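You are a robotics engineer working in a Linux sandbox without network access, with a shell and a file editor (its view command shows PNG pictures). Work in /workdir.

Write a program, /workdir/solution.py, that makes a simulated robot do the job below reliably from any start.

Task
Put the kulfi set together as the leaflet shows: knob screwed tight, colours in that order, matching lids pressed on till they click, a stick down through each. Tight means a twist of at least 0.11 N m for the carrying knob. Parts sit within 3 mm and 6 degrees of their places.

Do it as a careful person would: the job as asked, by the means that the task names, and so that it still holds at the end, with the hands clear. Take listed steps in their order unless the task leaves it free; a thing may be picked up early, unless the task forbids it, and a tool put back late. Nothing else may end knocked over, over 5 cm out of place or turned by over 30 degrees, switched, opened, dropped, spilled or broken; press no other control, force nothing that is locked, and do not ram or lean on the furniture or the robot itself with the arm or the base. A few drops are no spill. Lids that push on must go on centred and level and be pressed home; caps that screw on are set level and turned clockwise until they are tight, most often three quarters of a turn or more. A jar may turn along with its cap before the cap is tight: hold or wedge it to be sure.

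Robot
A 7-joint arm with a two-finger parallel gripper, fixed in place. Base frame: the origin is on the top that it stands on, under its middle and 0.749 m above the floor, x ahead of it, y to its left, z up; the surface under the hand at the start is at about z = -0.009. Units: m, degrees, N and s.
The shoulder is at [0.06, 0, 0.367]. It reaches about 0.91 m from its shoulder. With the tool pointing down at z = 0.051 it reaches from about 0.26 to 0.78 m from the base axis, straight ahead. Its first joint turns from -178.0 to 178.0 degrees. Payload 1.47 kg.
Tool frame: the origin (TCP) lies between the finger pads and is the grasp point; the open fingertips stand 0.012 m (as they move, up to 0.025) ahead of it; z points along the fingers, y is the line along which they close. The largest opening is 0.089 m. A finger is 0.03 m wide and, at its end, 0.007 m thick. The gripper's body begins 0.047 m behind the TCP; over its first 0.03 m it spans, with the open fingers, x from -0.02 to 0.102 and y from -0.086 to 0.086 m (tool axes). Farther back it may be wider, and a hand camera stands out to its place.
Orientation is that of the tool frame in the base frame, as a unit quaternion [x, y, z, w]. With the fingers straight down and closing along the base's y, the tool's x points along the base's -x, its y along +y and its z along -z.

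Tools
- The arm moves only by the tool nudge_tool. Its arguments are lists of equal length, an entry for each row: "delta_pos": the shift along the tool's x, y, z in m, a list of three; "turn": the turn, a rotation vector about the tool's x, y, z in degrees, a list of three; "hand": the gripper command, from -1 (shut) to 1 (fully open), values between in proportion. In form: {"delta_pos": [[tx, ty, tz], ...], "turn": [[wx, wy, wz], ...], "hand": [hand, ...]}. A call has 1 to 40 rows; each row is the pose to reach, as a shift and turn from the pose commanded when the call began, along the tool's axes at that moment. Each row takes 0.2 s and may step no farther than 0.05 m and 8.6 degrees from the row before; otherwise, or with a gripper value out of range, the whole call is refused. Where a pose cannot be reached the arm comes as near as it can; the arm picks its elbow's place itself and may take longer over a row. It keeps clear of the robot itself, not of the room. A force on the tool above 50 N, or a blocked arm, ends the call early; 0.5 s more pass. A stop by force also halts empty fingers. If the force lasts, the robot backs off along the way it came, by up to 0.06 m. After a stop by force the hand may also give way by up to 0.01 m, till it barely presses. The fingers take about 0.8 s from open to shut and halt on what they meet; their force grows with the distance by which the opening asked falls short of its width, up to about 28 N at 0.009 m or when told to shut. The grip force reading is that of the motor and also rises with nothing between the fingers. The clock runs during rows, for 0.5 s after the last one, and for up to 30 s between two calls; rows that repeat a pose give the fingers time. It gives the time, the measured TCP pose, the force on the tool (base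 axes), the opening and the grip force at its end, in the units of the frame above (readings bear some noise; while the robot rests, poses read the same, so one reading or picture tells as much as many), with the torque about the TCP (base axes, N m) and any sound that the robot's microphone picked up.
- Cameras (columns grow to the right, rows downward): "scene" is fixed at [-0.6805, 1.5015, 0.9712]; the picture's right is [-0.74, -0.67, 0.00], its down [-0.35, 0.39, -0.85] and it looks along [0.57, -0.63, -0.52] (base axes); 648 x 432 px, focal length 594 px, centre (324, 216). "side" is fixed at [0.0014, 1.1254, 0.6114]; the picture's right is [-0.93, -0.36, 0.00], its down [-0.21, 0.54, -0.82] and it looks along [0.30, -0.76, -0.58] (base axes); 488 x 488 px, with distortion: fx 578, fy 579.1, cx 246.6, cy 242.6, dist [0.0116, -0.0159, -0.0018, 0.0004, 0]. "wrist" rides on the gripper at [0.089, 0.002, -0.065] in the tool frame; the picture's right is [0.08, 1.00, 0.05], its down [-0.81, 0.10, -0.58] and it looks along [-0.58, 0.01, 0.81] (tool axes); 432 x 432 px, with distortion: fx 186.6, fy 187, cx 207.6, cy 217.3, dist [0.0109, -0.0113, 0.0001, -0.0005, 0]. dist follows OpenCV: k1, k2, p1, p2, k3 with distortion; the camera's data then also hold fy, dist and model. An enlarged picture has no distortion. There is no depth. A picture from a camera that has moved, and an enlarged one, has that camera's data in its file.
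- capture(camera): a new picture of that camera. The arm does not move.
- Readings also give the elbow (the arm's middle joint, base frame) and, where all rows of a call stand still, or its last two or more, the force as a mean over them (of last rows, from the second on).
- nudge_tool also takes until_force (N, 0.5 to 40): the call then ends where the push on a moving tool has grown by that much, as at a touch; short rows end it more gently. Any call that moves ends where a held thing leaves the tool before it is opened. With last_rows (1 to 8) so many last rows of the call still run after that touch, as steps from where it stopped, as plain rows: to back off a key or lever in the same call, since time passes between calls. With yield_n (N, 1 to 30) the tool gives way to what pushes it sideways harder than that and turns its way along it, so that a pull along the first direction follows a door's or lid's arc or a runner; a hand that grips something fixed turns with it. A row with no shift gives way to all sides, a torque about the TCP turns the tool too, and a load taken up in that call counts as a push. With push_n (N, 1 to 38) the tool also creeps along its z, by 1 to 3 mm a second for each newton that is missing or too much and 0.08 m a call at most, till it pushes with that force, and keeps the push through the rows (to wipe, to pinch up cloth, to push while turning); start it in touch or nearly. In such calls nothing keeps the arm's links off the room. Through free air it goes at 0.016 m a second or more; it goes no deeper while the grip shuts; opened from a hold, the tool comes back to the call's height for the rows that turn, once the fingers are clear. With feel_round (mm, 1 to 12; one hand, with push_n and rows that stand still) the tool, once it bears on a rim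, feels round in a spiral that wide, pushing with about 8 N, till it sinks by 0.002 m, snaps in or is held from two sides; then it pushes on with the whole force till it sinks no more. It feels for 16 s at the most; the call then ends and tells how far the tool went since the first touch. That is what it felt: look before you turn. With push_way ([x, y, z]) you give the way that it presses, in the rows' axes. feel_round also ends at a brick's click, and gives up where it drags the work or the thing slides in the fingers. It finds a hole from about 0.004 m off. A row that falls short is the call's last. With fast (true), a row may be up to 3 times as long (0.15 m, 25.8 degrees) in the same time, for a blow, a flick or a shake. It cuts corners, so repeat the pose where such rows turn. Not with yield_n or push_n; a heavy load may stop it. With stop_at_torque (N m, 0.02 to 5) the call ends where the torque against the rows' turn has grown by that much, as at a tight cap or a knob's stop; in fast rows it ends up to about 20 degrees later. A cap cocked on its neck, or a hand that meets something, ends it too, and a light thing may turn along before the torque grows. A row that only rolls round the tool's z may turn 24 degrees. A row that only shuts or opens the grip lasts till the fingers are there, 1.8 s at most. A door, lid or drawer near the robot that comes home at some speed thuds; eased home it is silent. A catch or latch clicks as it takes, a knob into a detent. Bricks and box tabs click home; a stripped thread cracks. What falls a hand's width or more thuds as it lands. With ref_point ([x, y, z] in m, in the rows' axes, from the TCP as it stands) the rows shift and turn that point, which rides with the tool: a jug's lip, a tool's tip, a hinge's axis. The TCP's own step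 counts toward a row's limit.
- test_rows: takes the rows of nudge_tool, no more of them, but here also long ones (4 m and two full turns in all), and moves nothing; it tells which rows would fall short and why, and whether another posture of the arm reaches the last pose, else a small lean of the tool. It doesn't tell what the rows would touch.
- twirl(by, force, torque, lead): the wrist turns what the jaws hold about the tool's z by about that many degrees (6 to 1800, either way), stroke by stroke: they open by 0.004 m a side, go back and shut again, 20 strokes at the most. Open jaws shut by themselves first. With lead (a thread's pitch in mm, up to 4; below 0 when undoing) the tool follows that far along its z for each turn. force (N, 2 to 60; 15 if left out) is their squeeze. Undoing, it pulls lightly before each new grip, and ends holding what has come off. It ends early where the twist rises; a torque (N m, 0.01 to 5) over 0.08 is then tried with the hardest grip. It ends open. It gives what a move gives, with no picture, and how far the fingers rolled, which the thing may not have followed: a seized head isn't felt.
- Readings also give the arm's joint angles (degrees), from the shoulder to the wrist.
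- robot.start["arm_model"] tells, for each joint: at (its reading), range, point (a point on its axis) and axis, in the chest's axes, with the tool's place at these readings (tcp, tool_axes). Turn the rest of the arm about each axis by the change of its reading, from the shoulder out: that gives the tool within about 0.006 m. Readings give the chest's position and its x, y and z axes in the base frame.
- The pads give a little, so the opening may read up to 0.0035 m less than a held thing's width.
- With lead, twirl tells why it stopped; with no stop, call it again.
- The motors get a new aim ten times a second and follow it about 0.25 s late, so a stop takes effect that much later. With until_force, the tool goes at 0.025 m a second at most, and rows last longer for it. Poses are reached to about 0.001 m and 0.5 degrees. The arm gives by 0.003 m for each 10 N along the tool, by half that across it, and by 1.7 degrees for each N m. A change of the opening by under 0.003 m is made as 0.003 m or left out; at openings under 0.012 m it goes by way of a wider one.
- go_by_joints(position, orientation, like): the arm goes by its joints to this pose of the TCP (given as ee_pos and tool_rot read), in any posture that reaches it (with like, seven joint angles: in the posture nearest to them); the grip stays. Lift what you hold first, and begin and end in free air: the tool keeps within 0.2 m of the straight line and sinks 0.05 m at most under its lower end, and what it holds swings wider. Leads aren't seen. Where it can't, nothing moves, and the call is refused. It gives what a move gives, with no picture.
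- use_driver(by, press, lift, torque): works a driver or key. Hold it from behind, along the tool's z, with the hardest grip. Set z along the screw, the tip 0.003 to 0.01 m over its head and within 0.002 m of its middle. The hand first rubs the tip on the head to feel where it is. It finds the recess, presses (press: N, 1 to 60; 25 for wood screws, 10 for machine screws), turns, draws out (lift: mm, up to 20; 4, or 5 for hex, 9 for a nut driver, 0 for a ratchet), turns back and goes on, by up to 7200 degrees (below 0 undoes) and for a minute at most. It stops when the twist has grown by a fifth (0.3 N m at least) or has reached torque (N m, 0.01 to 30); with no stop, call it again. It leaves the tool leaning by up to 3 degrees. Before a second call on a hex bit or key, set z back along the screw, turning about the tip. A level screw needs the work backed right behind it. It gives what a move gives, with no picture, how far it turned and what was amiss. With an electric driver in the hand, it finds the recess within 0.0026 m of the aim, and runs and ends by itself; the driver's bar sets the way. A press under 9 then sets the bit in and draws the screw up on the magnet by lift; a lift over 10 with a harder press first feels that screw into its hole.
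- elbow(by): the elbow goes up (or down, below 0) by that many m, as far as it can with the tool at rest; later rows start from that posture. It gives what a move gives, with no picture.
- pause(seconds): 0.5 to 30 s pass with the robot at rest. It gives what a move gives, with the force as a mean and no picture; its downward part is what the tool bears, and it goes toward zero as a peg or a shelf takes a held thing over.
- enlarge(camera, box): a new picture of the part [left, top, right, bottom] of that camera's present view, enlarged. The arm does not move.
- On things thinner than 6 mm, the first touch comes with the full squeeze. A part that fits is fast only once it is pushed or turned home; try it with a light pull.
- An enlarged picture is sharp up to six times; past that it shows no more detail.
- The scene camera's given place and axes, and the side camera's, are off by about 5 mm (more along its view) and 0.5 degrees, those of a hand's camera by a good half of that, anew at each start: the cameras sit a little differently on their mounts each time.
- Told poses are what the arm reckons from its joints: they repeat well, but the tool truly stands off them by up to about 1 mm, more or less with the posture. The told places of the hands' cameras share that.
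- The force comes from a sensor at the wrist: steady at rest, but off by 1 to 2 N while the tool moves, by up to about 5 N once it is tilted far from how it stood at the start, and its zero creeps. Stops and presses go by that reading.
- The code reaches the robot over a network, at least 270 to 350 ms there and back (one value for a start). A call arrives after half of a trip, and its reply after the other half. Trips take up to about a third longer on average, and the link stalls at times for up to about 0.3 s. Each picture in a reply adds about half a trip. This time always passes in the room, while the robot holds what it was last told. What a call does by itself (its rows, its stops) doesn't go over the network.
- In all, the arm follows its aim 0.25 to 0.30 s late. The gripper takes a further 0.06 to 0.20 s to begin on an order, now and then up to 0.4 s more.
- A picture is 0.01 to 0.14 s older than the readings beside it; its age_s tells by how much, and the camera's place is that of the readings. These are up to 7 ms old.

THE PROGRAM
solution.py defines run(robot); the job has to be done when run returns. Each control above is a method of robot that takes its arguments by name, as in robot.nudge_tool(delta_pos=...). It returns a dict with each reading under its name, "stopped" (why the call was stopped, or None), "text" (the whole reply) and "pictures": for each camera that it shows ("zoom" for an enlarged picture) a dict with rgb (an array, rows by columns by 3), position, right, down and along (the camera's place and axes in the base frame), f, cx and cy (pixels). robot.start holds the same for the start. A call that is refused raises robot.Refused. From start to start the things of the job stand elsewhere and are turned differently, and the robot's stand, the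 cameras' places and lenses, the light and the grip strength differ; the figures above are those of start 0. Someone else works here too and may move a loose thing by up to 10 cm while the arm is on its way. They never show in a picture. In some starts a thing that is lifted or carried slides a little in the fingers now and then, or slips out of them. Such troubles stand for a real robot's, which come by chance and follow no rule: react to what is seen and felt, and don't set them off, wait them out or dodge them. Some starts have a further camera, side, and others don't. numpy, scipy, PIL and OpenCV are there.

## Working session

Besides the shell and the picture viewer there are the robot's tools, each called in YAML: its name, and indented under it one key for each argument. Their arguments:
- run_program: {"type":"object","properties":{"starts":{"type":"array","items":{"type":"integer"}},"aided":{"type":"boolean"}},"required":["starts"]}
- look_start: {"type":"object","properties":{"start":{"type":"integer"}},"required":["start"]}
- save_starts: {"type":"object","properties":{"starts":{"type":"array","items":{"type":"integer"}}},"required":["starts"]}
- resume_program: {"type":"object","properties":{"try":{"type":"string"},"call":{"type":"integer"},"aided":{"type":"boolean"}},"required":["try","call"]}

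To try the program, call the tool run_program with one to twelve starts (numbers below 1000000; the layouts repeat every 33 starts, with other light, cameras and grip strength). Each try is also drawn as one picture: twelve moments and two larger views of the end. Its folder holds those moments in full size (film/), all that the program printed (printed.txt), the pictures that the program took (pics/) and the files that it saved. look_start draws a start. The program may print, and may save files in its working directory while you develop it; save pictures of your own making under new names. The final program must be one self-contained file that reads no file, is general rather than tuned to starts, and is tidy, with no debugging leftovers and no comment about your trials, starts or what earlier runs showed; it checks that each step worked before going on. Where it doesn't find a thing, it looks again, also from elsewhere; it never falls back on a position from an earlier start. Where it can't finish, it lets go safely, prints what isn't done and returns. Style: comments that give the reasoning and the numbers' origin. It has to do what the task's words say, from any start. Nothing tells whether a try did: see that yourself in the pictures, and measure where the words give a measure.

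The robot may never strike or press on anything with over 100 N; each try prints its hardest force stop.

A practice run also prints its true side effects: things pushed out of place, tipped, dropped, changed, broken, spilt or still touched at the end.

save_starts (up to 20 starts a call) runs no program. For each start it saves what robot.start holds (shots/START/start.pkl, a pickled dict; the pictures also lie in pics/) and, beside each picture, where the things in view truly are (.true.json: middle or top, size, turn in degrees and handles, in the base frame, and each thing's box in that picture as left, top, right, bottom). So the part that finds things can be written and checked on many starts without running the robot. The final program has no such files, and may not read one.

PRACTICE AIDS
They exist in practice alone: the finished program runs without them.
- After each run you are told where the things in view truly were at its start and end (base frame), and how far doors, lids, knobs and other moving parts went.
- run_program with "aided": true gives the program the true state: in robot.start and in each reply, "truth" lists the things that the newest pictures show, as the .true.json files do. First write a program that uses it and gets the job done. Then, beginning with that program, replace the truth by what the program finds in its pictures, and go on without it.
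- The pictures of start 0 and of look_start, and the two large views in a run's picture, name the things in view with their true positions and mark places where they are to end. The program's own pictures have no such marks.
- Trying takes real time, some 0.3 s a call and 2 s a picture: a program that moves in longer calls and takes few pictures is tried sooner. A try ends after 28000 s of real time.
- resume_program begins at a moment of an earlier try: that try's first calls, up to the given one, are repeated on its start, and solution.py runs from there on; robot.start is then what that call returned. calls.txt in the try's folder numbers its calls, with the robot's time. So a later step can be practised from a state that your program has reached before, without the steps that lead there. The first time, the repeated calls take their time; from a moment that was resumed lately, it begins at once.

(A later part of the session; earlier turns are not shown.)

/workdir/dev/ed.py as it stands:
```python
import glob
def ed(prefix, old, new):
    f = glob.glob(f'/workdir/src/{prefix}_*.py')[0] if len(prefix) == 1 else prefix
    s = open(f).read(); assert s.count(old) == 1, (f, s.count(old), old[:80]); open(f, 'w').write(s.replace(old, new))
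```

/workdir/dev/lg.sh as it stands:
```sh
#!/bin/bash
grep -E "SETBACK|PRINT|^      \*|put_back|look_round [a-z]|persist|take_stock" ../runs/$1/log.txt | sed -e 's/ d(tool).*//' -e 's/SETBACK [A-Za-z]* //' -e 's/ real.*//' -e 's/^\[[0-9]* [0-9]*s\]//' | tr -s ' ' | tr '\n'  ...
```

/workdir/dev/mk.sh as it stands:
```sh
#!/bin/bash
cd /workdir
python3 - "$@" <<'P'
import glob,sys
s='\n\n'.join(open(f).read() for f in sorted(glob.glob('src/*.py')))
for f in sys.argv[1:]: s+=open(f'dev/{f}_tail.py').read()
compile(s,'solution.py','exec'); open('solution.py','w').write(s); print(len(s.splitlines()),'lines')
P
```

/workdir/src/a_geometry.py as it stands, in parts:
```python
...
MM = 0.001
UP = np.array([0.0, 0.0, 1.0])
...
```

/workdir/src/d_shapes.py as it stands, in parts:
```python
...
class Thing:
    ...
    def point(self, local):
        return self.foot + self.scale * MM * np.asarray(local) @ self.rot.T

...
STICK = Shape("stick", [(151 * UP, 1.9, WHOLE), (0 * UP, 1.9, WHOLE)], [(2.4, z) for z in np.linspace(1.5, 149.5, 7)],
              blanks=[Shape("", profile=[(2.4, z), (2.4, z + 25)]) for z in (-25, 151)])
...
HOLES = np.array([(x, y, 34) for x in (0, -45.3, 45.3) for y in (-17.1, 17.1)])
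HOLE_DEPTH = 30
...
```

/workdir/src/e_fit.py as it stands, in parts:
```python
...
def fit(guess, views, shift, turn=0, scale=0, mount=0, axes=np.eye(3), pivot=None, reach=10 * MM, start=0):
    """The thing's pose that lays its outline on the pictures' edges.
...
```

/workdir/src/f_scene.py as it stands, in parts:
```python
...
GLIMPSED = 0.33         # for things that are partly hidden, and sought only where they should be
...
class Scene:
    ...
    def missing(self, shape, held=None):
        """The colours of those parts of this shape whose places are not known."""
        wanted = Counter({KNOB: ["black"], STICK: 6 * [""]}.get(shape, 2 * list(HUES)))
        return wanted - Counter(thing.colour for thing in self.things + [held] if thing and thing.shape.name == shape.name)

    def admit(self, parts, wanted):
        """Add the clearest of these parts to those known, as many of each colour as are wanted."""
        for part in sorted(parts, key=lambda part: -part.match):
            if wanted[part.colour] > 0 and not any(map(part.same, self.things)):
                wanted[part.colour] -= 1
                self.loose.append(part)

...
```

```bash
cd /workdir; cp -r src backup/src_040; cd dev; wc -l w3.txt; grep -v "no stick" w3.txt | grep "FAIL\|RELAY"; sort -t' ' -k7 -n w3.txt | awk '{print}' | head -0; grep -v "^      " ../runs/040_start1009/log.txt | grep -v REFUSED | awk -F'[[ ]' '($2>=112 && $2<=200) || ($2>=742 && $2<=765)' | cut -c1-210 | head -70; grep -v "^      " ../runs/040_start316/log.txt | grep -v REFUSED | awk -F'[[ ]' '($2>=606 && $2<=614)' | cut -c1-210; ./lg.sh 040_start316 | tail -4;  ./lg.sh 040_start1009 | tail -5
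```

```text
99 w3.txt
[120 210s]   #2 look_round black knob [147.2 -80.6   3.2] tilt 41.0 m 0.43 d(tool) [-0.9  0.3  1.6] turn [  4.2 -10.6  -3.2]
[120 210s]   #3 look_round black knob [149.2 -98.3   5. ] tilt 1.7 m 0.51 d(tool) [-2.3 -0.5 -3.7] turn [-1.4  1.3 -0.5]
[120 210s]   #4 look_round black knob~ [143.8 -96.5   6.7] tilt 18.2 m 0.38 d(tool) [ -4.3   3.9 -11.3] turn [ 9.4 -1.5  3. ]
[120 210s]   #5 look_round black knob~ [144.6 -97.6  12.6] tilt 14.6 m 0.40 d(tool) [-1.9 -0.7 -0.6] turn [5.3 2.2 3. ]
[120 210s] look_round [1, 1, 1, 1, 1, 1, 1]
[121 214s] approach> grip [154.8 -99.   40.2] yaw 46 lean -30 q [ -3. -35. -20. 160. -18.  83. -10.]
[124 220s] approach at [ -2.  -5. -24. 167. -19.  46. -10.]
[125 220s] recheck black knob [153.4 -97.2   5. ] tilt 1.7 m 0.34
[127 222s]   #6 measure_straddle black knob [146.3 -97.6   1. ] tilt 0.1 m 0.63 d(tool) [-3.8 -0.2  6.6] turn [-1.1 -1.   0.6]
[127 222s] SETBACK Unseen the black knob is not where it should be
[161 260s] follow_stand black stand [285.1 168.7  -4.9] tilt 0.0 m 0.74 yaw -99.9
[176 287s] follow_stand black stand [284.4 167.4  -4.9] tilt 0.0 m 0.74 yaw -100.1
[176 287s] take_stock #7
[176 287s] look_round [1, 1, 1, 1, 1, 1, 1]
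[177 304s] approach> grip [155.  -96.2  37. ] yaw 45 lean -25 q [ -6. -41. -17. 163. -18.  82. -10.]
[180 311s] approach at [ -6.  -9. -22. 171. -22.  42.  -8.]
[181 311s]   #8 recheck black knob [145.5 -97.7   0.1] tilt 0.0 m 0.62 d(tool) [-3.2  1.4  2.8] turn [0. 0. 0.]
[181 311s] recheck black knob [145.5 -97.7   0.1] tilt 0.0 m 0.62
[183 313s]   #9 measure_straddle black knob [145.8 -97.7   0.5] tilt 0.3 m 0.60 d(tool) [ 0.2 -0.1 -0.4] turn [-0.3 -0.1  0.1]
[185 318s] close opening 30.8 of 30.0 held [10.3  0.2 34.8] F [-0.2  0.1  0.1] q [ -9.  14. -25. 174. -28.  16.  -5.]
[185 318s] approach> grip [288.5 170.9 145. ] yaw 3 lean -25 q [ 53.  -9. -15. 139.  -3.  75.   0.]
[190 328s] approach at [ 50.  -5. -12. 141.  -2.  69.  -1.]
[191 328s]   #10 measure_set_down black stand [283.5 166.2  -4.3] tilt 0.2 m 0.69 d(tool) [-1.5  0.4  0.1] turn [-0.1 -0.2  0.1]
[194 333s]   #11 fit_held black knob [283.8 166.9 135.7] tilt 0.3 m 0.61 d(tool) [ 0.3 -0.3 -0.3] turn [ 0.2 -0.3 -0.1]
[194 333s]   #12 fit_held black knob [283.9 166.9 135.7] tilt 0.3 m 0.61 d(tool) [ 0.3 -0.3 -0.3] turn [ 0.2 -0.3 -0.1]
[198 339s]   #13 fit_held black knob [283.5 166.3 113.8] tilt 0.7 m 0.61 d(tool) [-0.   0.1 -0.2] turn [-0.1 -0.8  0.1]
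[198 339s]   #14 fit_held black knob [283.5 166.3 113.8] tilt 0.7 m 0.61 d(tool) [-0.   0.1 -0.2] turn [-0.1 -0.8  0.1]
[200 342s] lower False off [0. 0. 0.] foot-seat [-0.4 -0.5 13.4] F [0.  0.1 0. ] q [ 49.   2. -12. 144.  -1.  58.  -2.]
[744 1407s]   #106 measure_inspect stick [238.4 208.5   7.6] tilt 0.6 m 0.80 d(tool) [ 0.  -0.7 -0.2] turn [ 0.1  0.6 -0. ]
[744 1407s] persist> ======== yellow stick r 0.300 real 1528
[746 1410s] approach> grip [371.3 419.7 149.3] yaw -33 lean 0 q [ 63.  14. -12.  94.   5.  78.  30.]
[749 1416s] approach at [ 60.  21.  -8. 107.   6.  58.  29.]
[750 1416s] recheck stick [358.8 411.8   2.2] tilt 4.8 m 0.50
[752 1418s]   #107 measure_straddle stick [364.1 413.3   2. ] tilt 3.5 m 0.55 d(tool) [ 2.3  1.2 -0.1] turn [ 0.3  1.3 -0. ]
[755 1424s] SETBACK Setback the fingers missed the stick
[758 1431s] approach> grip [367.9 420.1 149.1] yaw -44 lean 0 q [ 70.  13. -19.  95.   5.  77.  40.]
[761 1435s] approach at [ 66.  20. -14. 109.   7.  56.  38.]
[762 1435s] SETBACK Unseen the stick is no longer where it was
[607 1211s]   #92 measure_inspect stick [240.  208.5  11.8] tilt 0.5 m 0.80 d(tool) [ 0.4  0.3 -0.1] turn [-0.2  0.5  0. ]
[607 1211s] persist> ======== yellow stick r 0.302 real 1317
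[609 1215s] approach> grip [366.6 418.8 154.2] yaw 146 lean -5 q [  20.   10.   38.  102.   -9.   70. -140.]
[612 1222s] approach at [  22.   19.   35.  114.  -16.   51. -134.]
[613 1222s] SETBACK Unseen the stick is no longer where it was
 yellow stick r 0.274; 
 yellow stick r 0.302; the stick is no longer where it was; take_stock #93; * stick [393.2 423.9 7.1] tilt 2.4 m 0.73; * stick [380.9 465.1 7. ] tilt 2.5 m 0.77; * stick [348.9 456.8 7.1] tilt 0.3 m 0.83; 
 green stick r 0.329; 
 pink stick r 0.341;
 green stick r 0.239; 
 yellow stick r 0.273; 
 yellow stick r 0.300; the fingers missed the stick; the stick is no longer where it was; take_stock #108; * stick [392.8 422.8 5.2] tilt 2.1 m 0.58; * stick [380.5 463.9 5.2] tilt 1.7 m 0.60; * stick [348.8 455.9 5.1] tilt 0.3 m 0.74; 
 green stick r 0.329; 
 pink stick r 0.341;
```

```bash
cd /workdir; sed -n 140,240p src/f_*.py
```

```text
    def strays(self, shape, views, wanted):
        """Parts of this shape and the wanted colours that seem to have dropped into a seat, or to
        lie on the table or the stand."""
        mouths = [stack[-1].head for stack in self.stacks if stack[-1].shape is MOULD]

        def likely(parts, slack):
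            for part in parts:
                # What shows under the rings is a reflection in the stand's foot.
                floor = self.table + (0.05 if self.over_stand(part) and part.sunk == BARE else -0.008)
                in_the_open = min(robot_room(part.middle) + 0.02, self.room(part.middle), part.bottom - floor) > -slack
                # An open mould's mouth looks much like an upturned lid.
                in_mould = any(norm(level(part.middle - mouth)) < 0.02 and part.middle[2] < mouth[2] for mouth in mouths)
                if in_the_open and not in_mould and not any(map(part.same, self.things)):
                    part = self.coloured(part, clearest(views, part.middle))
                    if wanted[part.colour]:
                        yield part

        guesses = []
        for look in filter(None, (shape, UPTURNED.get(shape))):
            ground = self.ground(self.stand.foot)
            guesses += itertools.islice(likely(spot_fallen(look, views, ground, 0.7, self.scale), 0.005), 30)
            if shape is not STICK:      # it may stand askew on a tray's rim
                guesses += itertools.islice(likely(spot(look, views, ground, 0.7, [self.scale]), 0.005), 4)
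            for height in SHELVES:
                shelved = spot_fallen(look, views, self.stand.point(height * UP), 0.2, self.scale)
                guesses += itertools.islice(likely(filter(self.over_stand, shelved), 0.005), 2)
        parts = [fit_widely(guess, clearest(views, guess.middle, 4), 3, shift=3 * MM, turn=6, pivot=guess.middle,
                            reach=4 * MM) for guess in guesses]
        for seat in (seat_on(stack, shape) for stack in self.stacks if NEXT_PART.get(stack[-1].shape) is shape):
            parts.append(fit(seat, clearest(views, seat.middle, 4), MM, 1, pivot=seat.middle, reach=3 * MM))
        return list(likely((part for part in parts if part.match > GLIMPSED), 0))

    def find_sticks(self, views, middle, half):
        """Find the block round `middle`, and the sticks that stand in it."""
        self.loose = [part for part in self.loose if part.sunk != HOLE_DEPTH]
        turns = about("z", np.arange(0, 180, 3))
        points, tangents = BLOCK.outline(500 * UP)
        top = self.scale * MM * HOLES[0, 2] * UP
        curves = [(self.scale * MM * points @ turn.T, tangents @ turn.T) for turn in turns]
        blocks = [fit(Thing(BLOCK, place - top, self.scale, turns[k]), clearest(views, place), 3 * MM, (0, 0, 2),
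                      reach=4 * MM) for place, k in Plan(views, self.ground(middle) + top, half).find(curves)[:4]]
        block = plainest(blocks)
        if block is None or block.match < SEEN:
            return
        self.block = block
        # The holes let the sticks lean by up to 4 degrees.
        leans = about("x", np.arange(-4, 4.1, 0.3))[:, None] @ about("y", np.arange(-4, 4.1, 0.3))
        leans = leans[angle_between(leans[..., 2], UP) < 4]
        for waist in block.point(HOLES - HOLE_DEPTH / 3 * UP):
            near = clearest(views, waist + 0.07 * UP)
            feet = waist - self.scale * MM * HOLE_DEPTH * 2 / 3 * leans[..., 2]
            stick = best_pose(Thing(STICK, feet[0], self.scale, sunk=HOLE_DEPTH), near, feet, leans)
            stick = fit(stick, near, (0.7 * MM, 0.7 * MM, 0.3 * MM), 1, pivot=waist, reach=1.5 * MM)
            if stick.match > GLIMPSED:
                self.loose.append(stick)

    def follow_stand(self, views, half):
        """Find the stand again, with all that is on it: somebody may have moved it by `half`."""
        stand, mark = self.stand, self.stacks[0][-1]
        tops = [[part for part in stack if part.shape is not STICK][-1] for stack in self.stacks]
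        rims = [(stand.local(top.point(centre)), radius, part)
                for top in tops for centre, radius, part in top.shape.rims[:3] if centre[2] > top.sunk]
        whole = replace(stand, shape=Shape("set", rims))
        found = []
        for guess in [mark] + spot(mark.shape, views, mark.foot, half + 0.1, [self.scale])[:5]:
            near = clearest(views, guess.head, 5)
            foot = stand.foot + level(guess.foot - mark.foot)
            guess = best_pose(replace(whole, foot=foot), near, foot, about("z", np.arange(-30, 30)) @ stand.rot)
            found.append(fit(guess, near, (3 * MM, 3 * MM, 0), (0, 0, 2), reach=4 * MM))
        whole = plainest(found)
        if whole.match < GLIMPSED:
            raise Unseen("the stand is not in sight")
        self.move_stand(whole)

    def move_stand(self, now):
        """Note that the stand, with all that is on it, has the pose of `now`."""
        stand = self.stand
        for stack in self.stacks:
            stack[:] = [part.moved(now.foot - stand.foot, now.rot @ stand.rot.T, stand.foot) for part in stack]

    def free_poses(self, part, tilt):
        """Poses with this tilt for laying a part down.  The table is known to be free only where it
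        lies now and where other parts have been taken from."""
        others = level(self.obstacles(part))
        spots = self.vacated + [part.middle] * (not self.over_stand(part))
        roomy = sorted(spots, key=lambda place: -min(norm(others - level(place)).min(), robot_room(place)))[:4]
        laid = replace(part, rot=about("y", tilt), sunk=BARE)
        laid = laid.moved(-level(laid.middle) - laid.bottom * UP)
        poses = [laid.moved(self.ground(place), turn) for place in roomy for turn in about("z", np.arange(0, 360, 45 if tilt else 360))]
        return [pose for pose in poses if norm(level(pose.rim_points()[::6, None]) - others).min() > 0.015]

    def obstacles(self, but):
        """Points on the edges of whatever else stands on the table."""
        points = [thing.rim_points() for thing in self.things if not but.same(thing)]
        if self.block:
            points += [self.block.point(np.linspace(*ends, 20)) for ends in BLOCK.lines]
        return np.concatenate(points)

    def room(self, points):
        """How far points are from the leaflet, and from the wall, 0.17 m or more behind its foot."""
        x, _, front = np.moveaxis(MM * self.leaflet.local(points), -1, 0)
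```

```bash
cd /workdir/dev; python3 - <<'E'
from ed import ed
ed('f','''        for waist in block.point(HOLES - HOLE_DEPTH / 3 * UP):
''','''        sticks = []
        for waist in block.point(HOLES - HOLE_DEPTH / 3 * UP):
''')
ed('f','''            stick = fit(stick, near, (0.7 * MM, 0.7 * MM, 0.3 * MM), 1, pivot=waist, reach=1.5 * MM)
            if stick.match > GLIMPSED:
                self.loose.append(stick)
''','''            sticks.append(fit(stick, near, (0.7 * MM, 0.7 * MM, 0.3 * MM), 1, pivot=waist, reach=1.5 * MM))
        # A stick behind an empty hole may seem to stand in it, so no more are taken than are left.
        self.admit([stick for stick in sticks if stick.match > GLIMPSED], self.missing(STICK))
''')
E
grep -n "def same" -A6 ../src/*.py; cd ..; dev/mk.sh debug
```

```text
../src/d_shapes.py:93:    def same(self, other):
../src/d_shapes.py-94-        """Whether two sightings are of one part; two parts of a kind are never this close."""
../src/d_shapes.py-95-        return other.shape.name == self.shape.name and norm(other.middle - self.middle) < 0.02
../src/d_shapes.py-96-
../src/d_shapes.py-97-    def point(self, local):
../src/d_shapes.py-98-        return self.foot + self.scale * MM * np.asarray(local) @ self.rot.T
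../src/d_shapes.py-99-
1857 lines
```

run_program:
  starts: [316,298,272,349]

```text
start 316: the program ran to its end; ended at 1476 s after 740 calls; force stops 0; side effects: none; picture: runs/041_start316/film.png
truly, at the start (base frame, m): kulfi stand middle [0.285, 0.168, 0.059], turned -100.0 degrees; green kulfi mould middle [0.267, 0.429, 0.051], turned -90.0 degrees; bamboo stick middle [0.404, 0.382, 0.08], turned -38.0 degrees; yellow kulfi mould middle [0.183, 0.368, 0.051], turned -8.0 degrees; bamboo stick middle [0.373, 0.372, 0.08], turned -40.0 degrees; pink kulfi mould middle [0.271, 0.339, 0.051], turned 12.0 degrees; bamboo stick middle [0.39, 0.424, 0.08], turned -74.0 degrees; green kulfi mould middle [0.299, 0.519, 0.051], turned 21.0 degrees; bamboo stick middle [0.363, 0.415, 0.08], turned -59.0 degrees; yellow kulfi mould middle [0.188, 0.528, 0.051], turned -152.0 degrees; bamboo stick middle [0.382, 0.466, 0.08], turned -63.0 degrees; pink kulfi mould middle [0.046, 0.424, 0.047], turned -67.0 degrees; bamboo stick middle [0.348, 0.456, 0.08], turned -37.0 degrees; carrying knob middle [0.15, -0.098, 0.021], turned -121.0 degrees; green mould lid middle [0.264, -0.103, 0.015], turned -52.0 degrees; yellow mould lid middle [0.177, -0.022, 0.015], turned -10.0 degrees
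truly, at the end (base frame, m): kulfi stand middle [0.285, 0.169, 0.059], turned -99.0 degrees; green kulfi mould middle [0.275, 0.108, 0.054], turned -9.0 degrees; bamboo stick middle [0.238, 0.208, 0.083], turned -38.0 degrees; yellow kulfi mould middle [0.237, 0.207, 0.054], turned 20.0 degrees; bamboo stick middle [0.228, 0.147, 0.083], turned -31.0 degrees; pink kulfi mould middle [0.228, 0.147, 0.054], turned -39.0 degrees; bamboo stick middle [0.333, 0.13, 0.083], turned -2.0 degrees; green kulfi mould middle [0.294, 0.229, 0.054], turned -42.0 degrees; bamboo stick middle [0.275, 0.108, 0.083], turned 134.0 degrees; yellow kulfi mould middle [0.332, 0.13, 0.054], turned 127.0 degrees; bamboo stick middle [0.342, 0.191, 0.083], turned -102.0 degrees; pink kulfi mould middle [0.342, 0.191, 0.054], turned -61.0 degrees; bamboo stick middle [0.294, 0.23, 0.083], turned -59.0 degrees; carrying knob middle [0.285, 0.169, 0.125], turned -15.0 degrees; green mould lid middle [0.294, 0.229, 0.105], turned 11.0 degrees; yellow mould lid middle [0.332, 0.13, 0.105], turned -84.0 degrees
63 no black knob is in sight

start 298: the program ran to its end; ended at 1321 s after 668 calls; force stops 0; side effects: none; picture: runs/041_start298/film.png
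truly, at the start (base frame, m): kulfi stand middle [0.294, 0.12, 0.053], turned -90.0 degrees; pink kulfi mould middle [0.284, 0.292, 0.044], turned -31.0 degrees; bamboo stick middle [0.388, 0.341, 0.074], turned -130.0 degrees; green kulfi mould middle [0.047, 0.363, 0.04], turned -54.0 degrees; bamboo stick middle [0.36, 0.333, 0.074], turned -78.0 degrees; yellow kulfi mould middle [0.254, 0.375, 0.044], turned 168.0 degrees; bamboo stick middle [0.379, 0.385, 0.074], turned -132.0 degrees; pink kulfi mould middle [-0.051, 0.384, 0.04], turned -102.0 degrees; bamboo stick middle [0.351, 0.377, 0.074], turned -78.0 degrees; green kulfi mould middle [0.245, 0.473, 0.044], turned -56.0 degrees; bamboo stick middle [0.375, 0.428, 0.074], turned -78.0 degrees; yellow kulfi mould middle [0.169, 0.318, 0.044], turned -153.0 degrees; bamboo stick middle [0.341, 0.421, 0.074], turned -78.0 degrees; carrying knob middle [0.289, -0.126, 0.013], turned 172.0 degrees; pink mould lid middle [0.403, -0.159, 0.006], turned 163.0 degrees; green mould lid middle [0.369, -0.08, 0.006], turned -145.0 degrees
truly, at the end (base frame, m): kulfi stand middle [0.292, 0.12, 0.053], turned -92.0 degrees; pink kulfi mould middle [0.29, 0.055, 0.048], turned 156.0 degrees; bamboo stick middle [0.291, 0.055, 0.078], turned -178.0 degrees; green kulfi mould middle [0.238, 0.153, 0.048], turned -155.0 degrees; bamboo stick middle [0.236, 0.09, 0.078], turned 71.0 degrees; yellow kulfi mould middle [0.349, 0.151, 0.048], turned -122.0 degrees; bamboo stick middle [0.294, 0.183, 0.078], turned -102.0 degrees; pink kulfi mould middle [0.294, 0.183, 0.048], turned -54.0 degrees; bamboo stick middle [0.238, 0.154, 0.078], turned -68.0 degrees; green kulfi mould middle [0.346, 0.086, 0.048],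 turned -95.0 degrees; bamboo stick middle [0.349, 0.151, 0.078], turned -89.0 degrees; yellow kulfi mould middle [0.235, 0.09, 0.048], turned 168.0 degrees; bamboo stick middle [0.346, 0.086, 0.078], turned 151.0 degrees; carrying knob middle [0.292, 0.12, 0.121], turned 71.0 degrees; pink mould lid middle [0.294, 0.183, 0.101], turned -117.0 degrees; green mould lid middle [0.346, 0.086, 0.101], turned -105.0 degrees

start 272: the program ran to its end; ended at 1468 s after 771 calls; force stops 0; side effects: none; picture: runs/041_start272/film.png
truly, at the start (base frame, m): kulfi stand middle [0.255, 0.191, 0.063], turned -88.0 degrees; green kulfi mould middle [0.063, 0.551, 0.053], turned 15.0 degrees; bamboo stick middle [0.289, 0.431, 0.085], turned -79.0 degrees; pink kulfi mould middle [0.13, 0.525, 0.053], turned -9.0 degrees; bamboo stick middle [0.248, 0.427, 0.085], turned -110.0 degrees; yellow kulfi mould middle [0.147, 0.454, 0.053], turned 11.0 degrees; bamboo stick middle [0.28, 0.478, 0.085], turned -49.0 degrees; green kulfi mould middle [0.114, 0.366, 0.053], turned -65.0 degrees; bamboo stick middle [0.245, 0.468, 0.085], turned -96.0 degrees; pink kulfi mould middle [0.045, 0.487, 0.053], turned -164.0 degrees; bamboo stick middle [0.27, 0.525, 0.085], turned -77.0 degrees; yellow kulfi mould middle [0.178, 0.367, 0.053], turned 142.0 degrees; bamboo stick middle [0.234, 0.518, 0.085], turned -56.0 degrees; carrying knob middle [0.364, -0.015, 0.02], turned 99.0 degrees; green mould lid middle [0.177, 0.034, 0.013], turned 42.0 degrees; pink mould lid middle [0.201, -0.066, 0.013], turned -117.0 degrees
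truly, at the end (base frame, m): kulfi stand middle [0.255, 0.191, 0.063], turned -88.0 degrees; green kulfi mould middle [0.252, 0.26, 0.057], turned -74.0 degrees; bamboo stick middle [0.258, 0.123, 0.089], turned -112.0 degrees; pink kulfi mould middle [0.315, 0.16, 0.057], turned 11.0 degrees; bamboo stick middle [0.198, 0.155, 0.089], turned 25.0 degrees; yellow kulfi mould middle [0.313, 0.228, 0.057], turned -160.0 degrees; bamboo stick middle [0.315, 0.159, 0.089], turned -69.0 degrees; green kulfi mould middle [0.258, 0.123, 0.057], turned 75.0 degrees; bamboo stick middle [0.195, 0.223, 0.089], turned -177.0 degrees; pink kulfi mould middle [0.194, 0.223, 0.057], turned 145.0 degrees; bamboo stick middle [0.313, 0.228, 0.089], turned -118.0 degrees; yellow kulfi mould middle [0.197, 0.154, 0.057], turned 106.0 degrees; bamboo stick middle [0.252, 0.26, 0.089], turned -76.0 degrees; carrying knob middle [0.255, 0.191, 0.135], turned 138.0 degrees; green mould lid middle [0.252, 0.26, 0.113], turned 92.0 degrees; pink mould lid middle [0.315, 0.16, 0.113], turned -37.0 degrees
63 no black knob is in sight

start 349: the program ran to its end; ended at 1551 s after 815 calls; force stops 0; side effects: none; picture: runs/041_start349/film.png
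truly, at the start (base frame, m): kulfi stand middle [0.285, 0.168, 0.059], turned -100.0 degrees; green kulfi mould middle [0.267, 0.429, 0.051], turned -90.0 degrees; bamboo stick middle [0.404, 0.382, 0.08], turned -38.0 degrees; yellow kulfi mould middle [0.183, 0.368, 0.051], turned -8.0 degrees; bamboo stick middle [0.373, 0.372, 0.08], turned -40.0 degrees; pink kulfi mould middle [0.271, 0.339, 0.051], turned 12.0 degrees; bamboo stick middle [0.39, 0.424, 0.08], turned -74.0 degrees; green kulfi mould middle [0.299, 0.519, 0.051], turned 21.0 degrees; bamboo stick middle [0.363, 0.415, 0.08], turned -59.0 degrees; yellow kulfi mould middle [0.188, 0.528, 0.051], turned -152.0 degrees; bamboo stick middle [0.382, 0.466, 0.08], turned -63.0 degrees; pink kulfi mould middle [0.047, 0.424, 0.047], turned -67.0 degrees; bamboo stick middle [0.348, 0.456, 0.08], turned -37.0 degrees; carrying knob middle [0.15, -0.098, 0.021], turned -121.0 degrees; green mould lid middle [0.264, -0.103, 0.015], turned -52.0 degrees; yellow mould lid middle [0.177, -0.022, 0.015], turned -10.0 degrees
truly, at the end (base frame, m): kulfi stand middle [0.285, 0.168, 0.059], turned -100.0 degrees; green kulfi mould middle [0.274, 0.107, 0.054], turned -5.0 degrees; bamboo stick middle [0.239, 0.208, 0.083], turned -37.0 degrees; yellow kulfi mould middle [0.238, 0.208, 0.054], turned 20.0 degrees; bamboo stick middle [0.228, 0.147, 0.083], turned -25.0 degrees; pink kulfi mould middle [0.228, 0.147, 0.054], turned -40.0 degrees; bamboo stick middle [0.332, 0.128, 0.083], turned 9.0 degrees; green kulfi mould middle [0.296, 0.229, 0.054], turned -36.0 degrees; bamboo stick middle [0.275, 0.107, 0.083], turned 136.0 degrees; yellow kulfi mould middle [0.332, 0.128, 0.054], turned 128.0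 degrees; bamboo stick middle [0.343, 0.19, 0.083], turned -93.0 degrees; pink kulfi mould middle [0.343, 0.19, 0.054], turned -117.0 degrees; bamboo stick middle [0.296, 0.229, 0.083], turned -59.0 degrees; carrying knob middle [0.285, 0.168, 0.125], turned 52.0 degrees; green mould lid middle [0.296, 0.229, 0.105], turned 16.0 degrees; yellow mould lid middle [0.332, 0.128, 0.105], turned -72.0 degrees
474 the fingers missed the green lid
481 the green lid is no longer where it was
604 it slipped out of the fingers
```

```bash
cd /workdir; cp -r src backup/src_041; cd dev; ./lg.sh 041_start349 | cut -c1-330 | tail -13; grep -v "^      " ../runs/041_start349/log.txt | grep -v REFUSED | awk -F'[[ ]' '($2>=463 && $2<=481)' | cut -c1-200; for r in ../runs/04[01]_*; do echo $r snaps $(grep -c "heard.*snap" $r/log.txt) $(grep -h " screw " $r/log.txt | cut -c1-60); done; cd ..; dev/mk.sh; md5sum solution.py
```

```text
 pink mould r 0.342; 
 pink lid r 0.342; 
 green lid r 0.329; 
 yellow lid r 0.302; 
 yellow lid r 0.274; 
 green lid r 0.241; the fingers missed the green lid; the green lid is no longer where it was; take_stock #78; * pink lid [ 333.7 -189.5 3.7] tilt 0.0 m 0.83; * green lid [317.2 -51.5 1.9] tilt 0.0 m 0.81; 
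 pink lid r 0.223; 
 pink stick r 0.223; it slipped out of the fingers; take_stock #92; * stick [381.3 465.6 6.7] tilt 1.6 m 0.69; * stick [405.2 383.2 6.7] tilt 0.6 m 0.66; * stick [393.5 424.4 6.7] tilt 2.2 m 0.64; * stick [349.3 458.1 6.6] tilt 0.8 m 0.57; * stick [375.3 374.3 6.7] tilt 4.1 m 0.45; * stick [361.7 413.3 6.7] tilt 3.1 m 0.39; 
 green stick r 0.240; 
 yellow stick r 0.274; 
 yellow stick r 0.302; 
 green stick r 0.329; 
 pink stick r 0.341;
[463 921s]   #73 measure_inspect yellow lid [238.8 208.1  94.4] tilt 0.2 m 0.81 d(tool) [-0.  -0.6  0.4] turn [-0.   0.2  0. ]
[463 921s] persist> ======== green lid r 0.241 real 872
[465 925s] approach> grip [ 339.6 -111.1   42.1] yaw 2 lean -10 q [-17. -17.  -5. 146.  -2.  61.   0.]
[468 931s] approach at [-15.   5.  -6. 153.   0.  32.  -2.]
[469 931s]   #74 recheck green lid [ 335.3 -110.8    2.8] tilt 0.0 m 0.82 d(tool) [-0.9  1.1 -0. ] turn [0. 0. 0.]
[469 931s] recheck green lid [ 335.3 -110.8    2.8] tilt 0.0 m 0.82
[471 933s]   #75 measure_straddle green lid [ 335.9 -111.     3.7] tilt 0.1 m 0.84 d(tool) [ 0.5 -0.  -1. ] turn [ 0.   0.1 -0. ]
[474 940s] SETBACK Setback the fingers missed the green lid
[477 946s] approach> grip [ 338.4 -111.9   42.3] yaw 2 lean -10 q [-16. -17.  -5. 146.  -2.  61.   0.]
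[480 951s] approach at [-15.   5.  -7. 153.   0.  32.  -2.]
[481 951s]   #76 recheck green lid [ 337.9 -114.4    0.7] tilt 0.0 m 0.06 d(tool) [3.9 2.5 1.4] turn [0. 0. 0.]
[481 951s]   #77 recheck green lid [ 339.3 -115.1    2.7] tilt 9.8 m 0.07 d(tool) [ 6.9  2.6 -0.9] turn [-0.8 -9.8  0.2]
[481 951s] SETBACK Unseen the green lid is no longer where it was
../runs/040_start1009 snaps 6 [295 620s] screw None M [ 5. -2. 58.] F [-0. -0.3 0. ] z [
../runs/040_start313 snaps 6 [152 351s] screw None M [ 3. 6. 20.] F [ 0.5 -0.2 0.5] z [
../runs/040_start316 snaps 6 [165 405s] screw None M [10. 4. 59.] F [ 0.2 -0.4 0.3] z [
../runs/040_start325 snaps 6 [158 396s] screw None M [ 0. -3. 47.] F [-0.4 -0.1 0.2] z [
../runs/041_start272 snaps 6 [234 500s] screw None M [ 1. 5. 21.] F [ 0.5 -0.1 0.4] z [
../runs/041_start298 snaps 6 [153 359s] screw None M [-7. 2. 29.] F [ 0.1 0.2 -0. ] z [
../runs/041_start316 snaps 6 [219 521s] screw None M [ 6. 5. 19.] F [ 0.3 -0.5 0.2] z [
../runs/041_start349 snaps 6 [175 403s] screw None M [ 3. -6. 31.] F [-0.1 -0.3 -0.9] z [
1780 lines
412e709be77483ef422aa729fff21fa8  solution.py
```

```bash
cd /workdir; md5sum solution.py; tail -14 solution.py; grep -c "debug\|pickle" solution.py
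```

```text
412e709be77483ef422aa729fff21fa8  solution.py


def run(robot):
    job, steps = Job(robot), []
    try:
        job.study()
        steps = job.steps()
        while steps:
            job.persist(*steps[0])
            steps.pop(0)
    except (Setback, robot.Refused) as trouble:
        left = Counter(shape.name for _, shape in steps)
        print(f"Stopped: {trouble}.  Not fitted:", ", ".join(f"{count} x {name}" for name, count in left.items()) or "all")
    job.withdraw()
0
```

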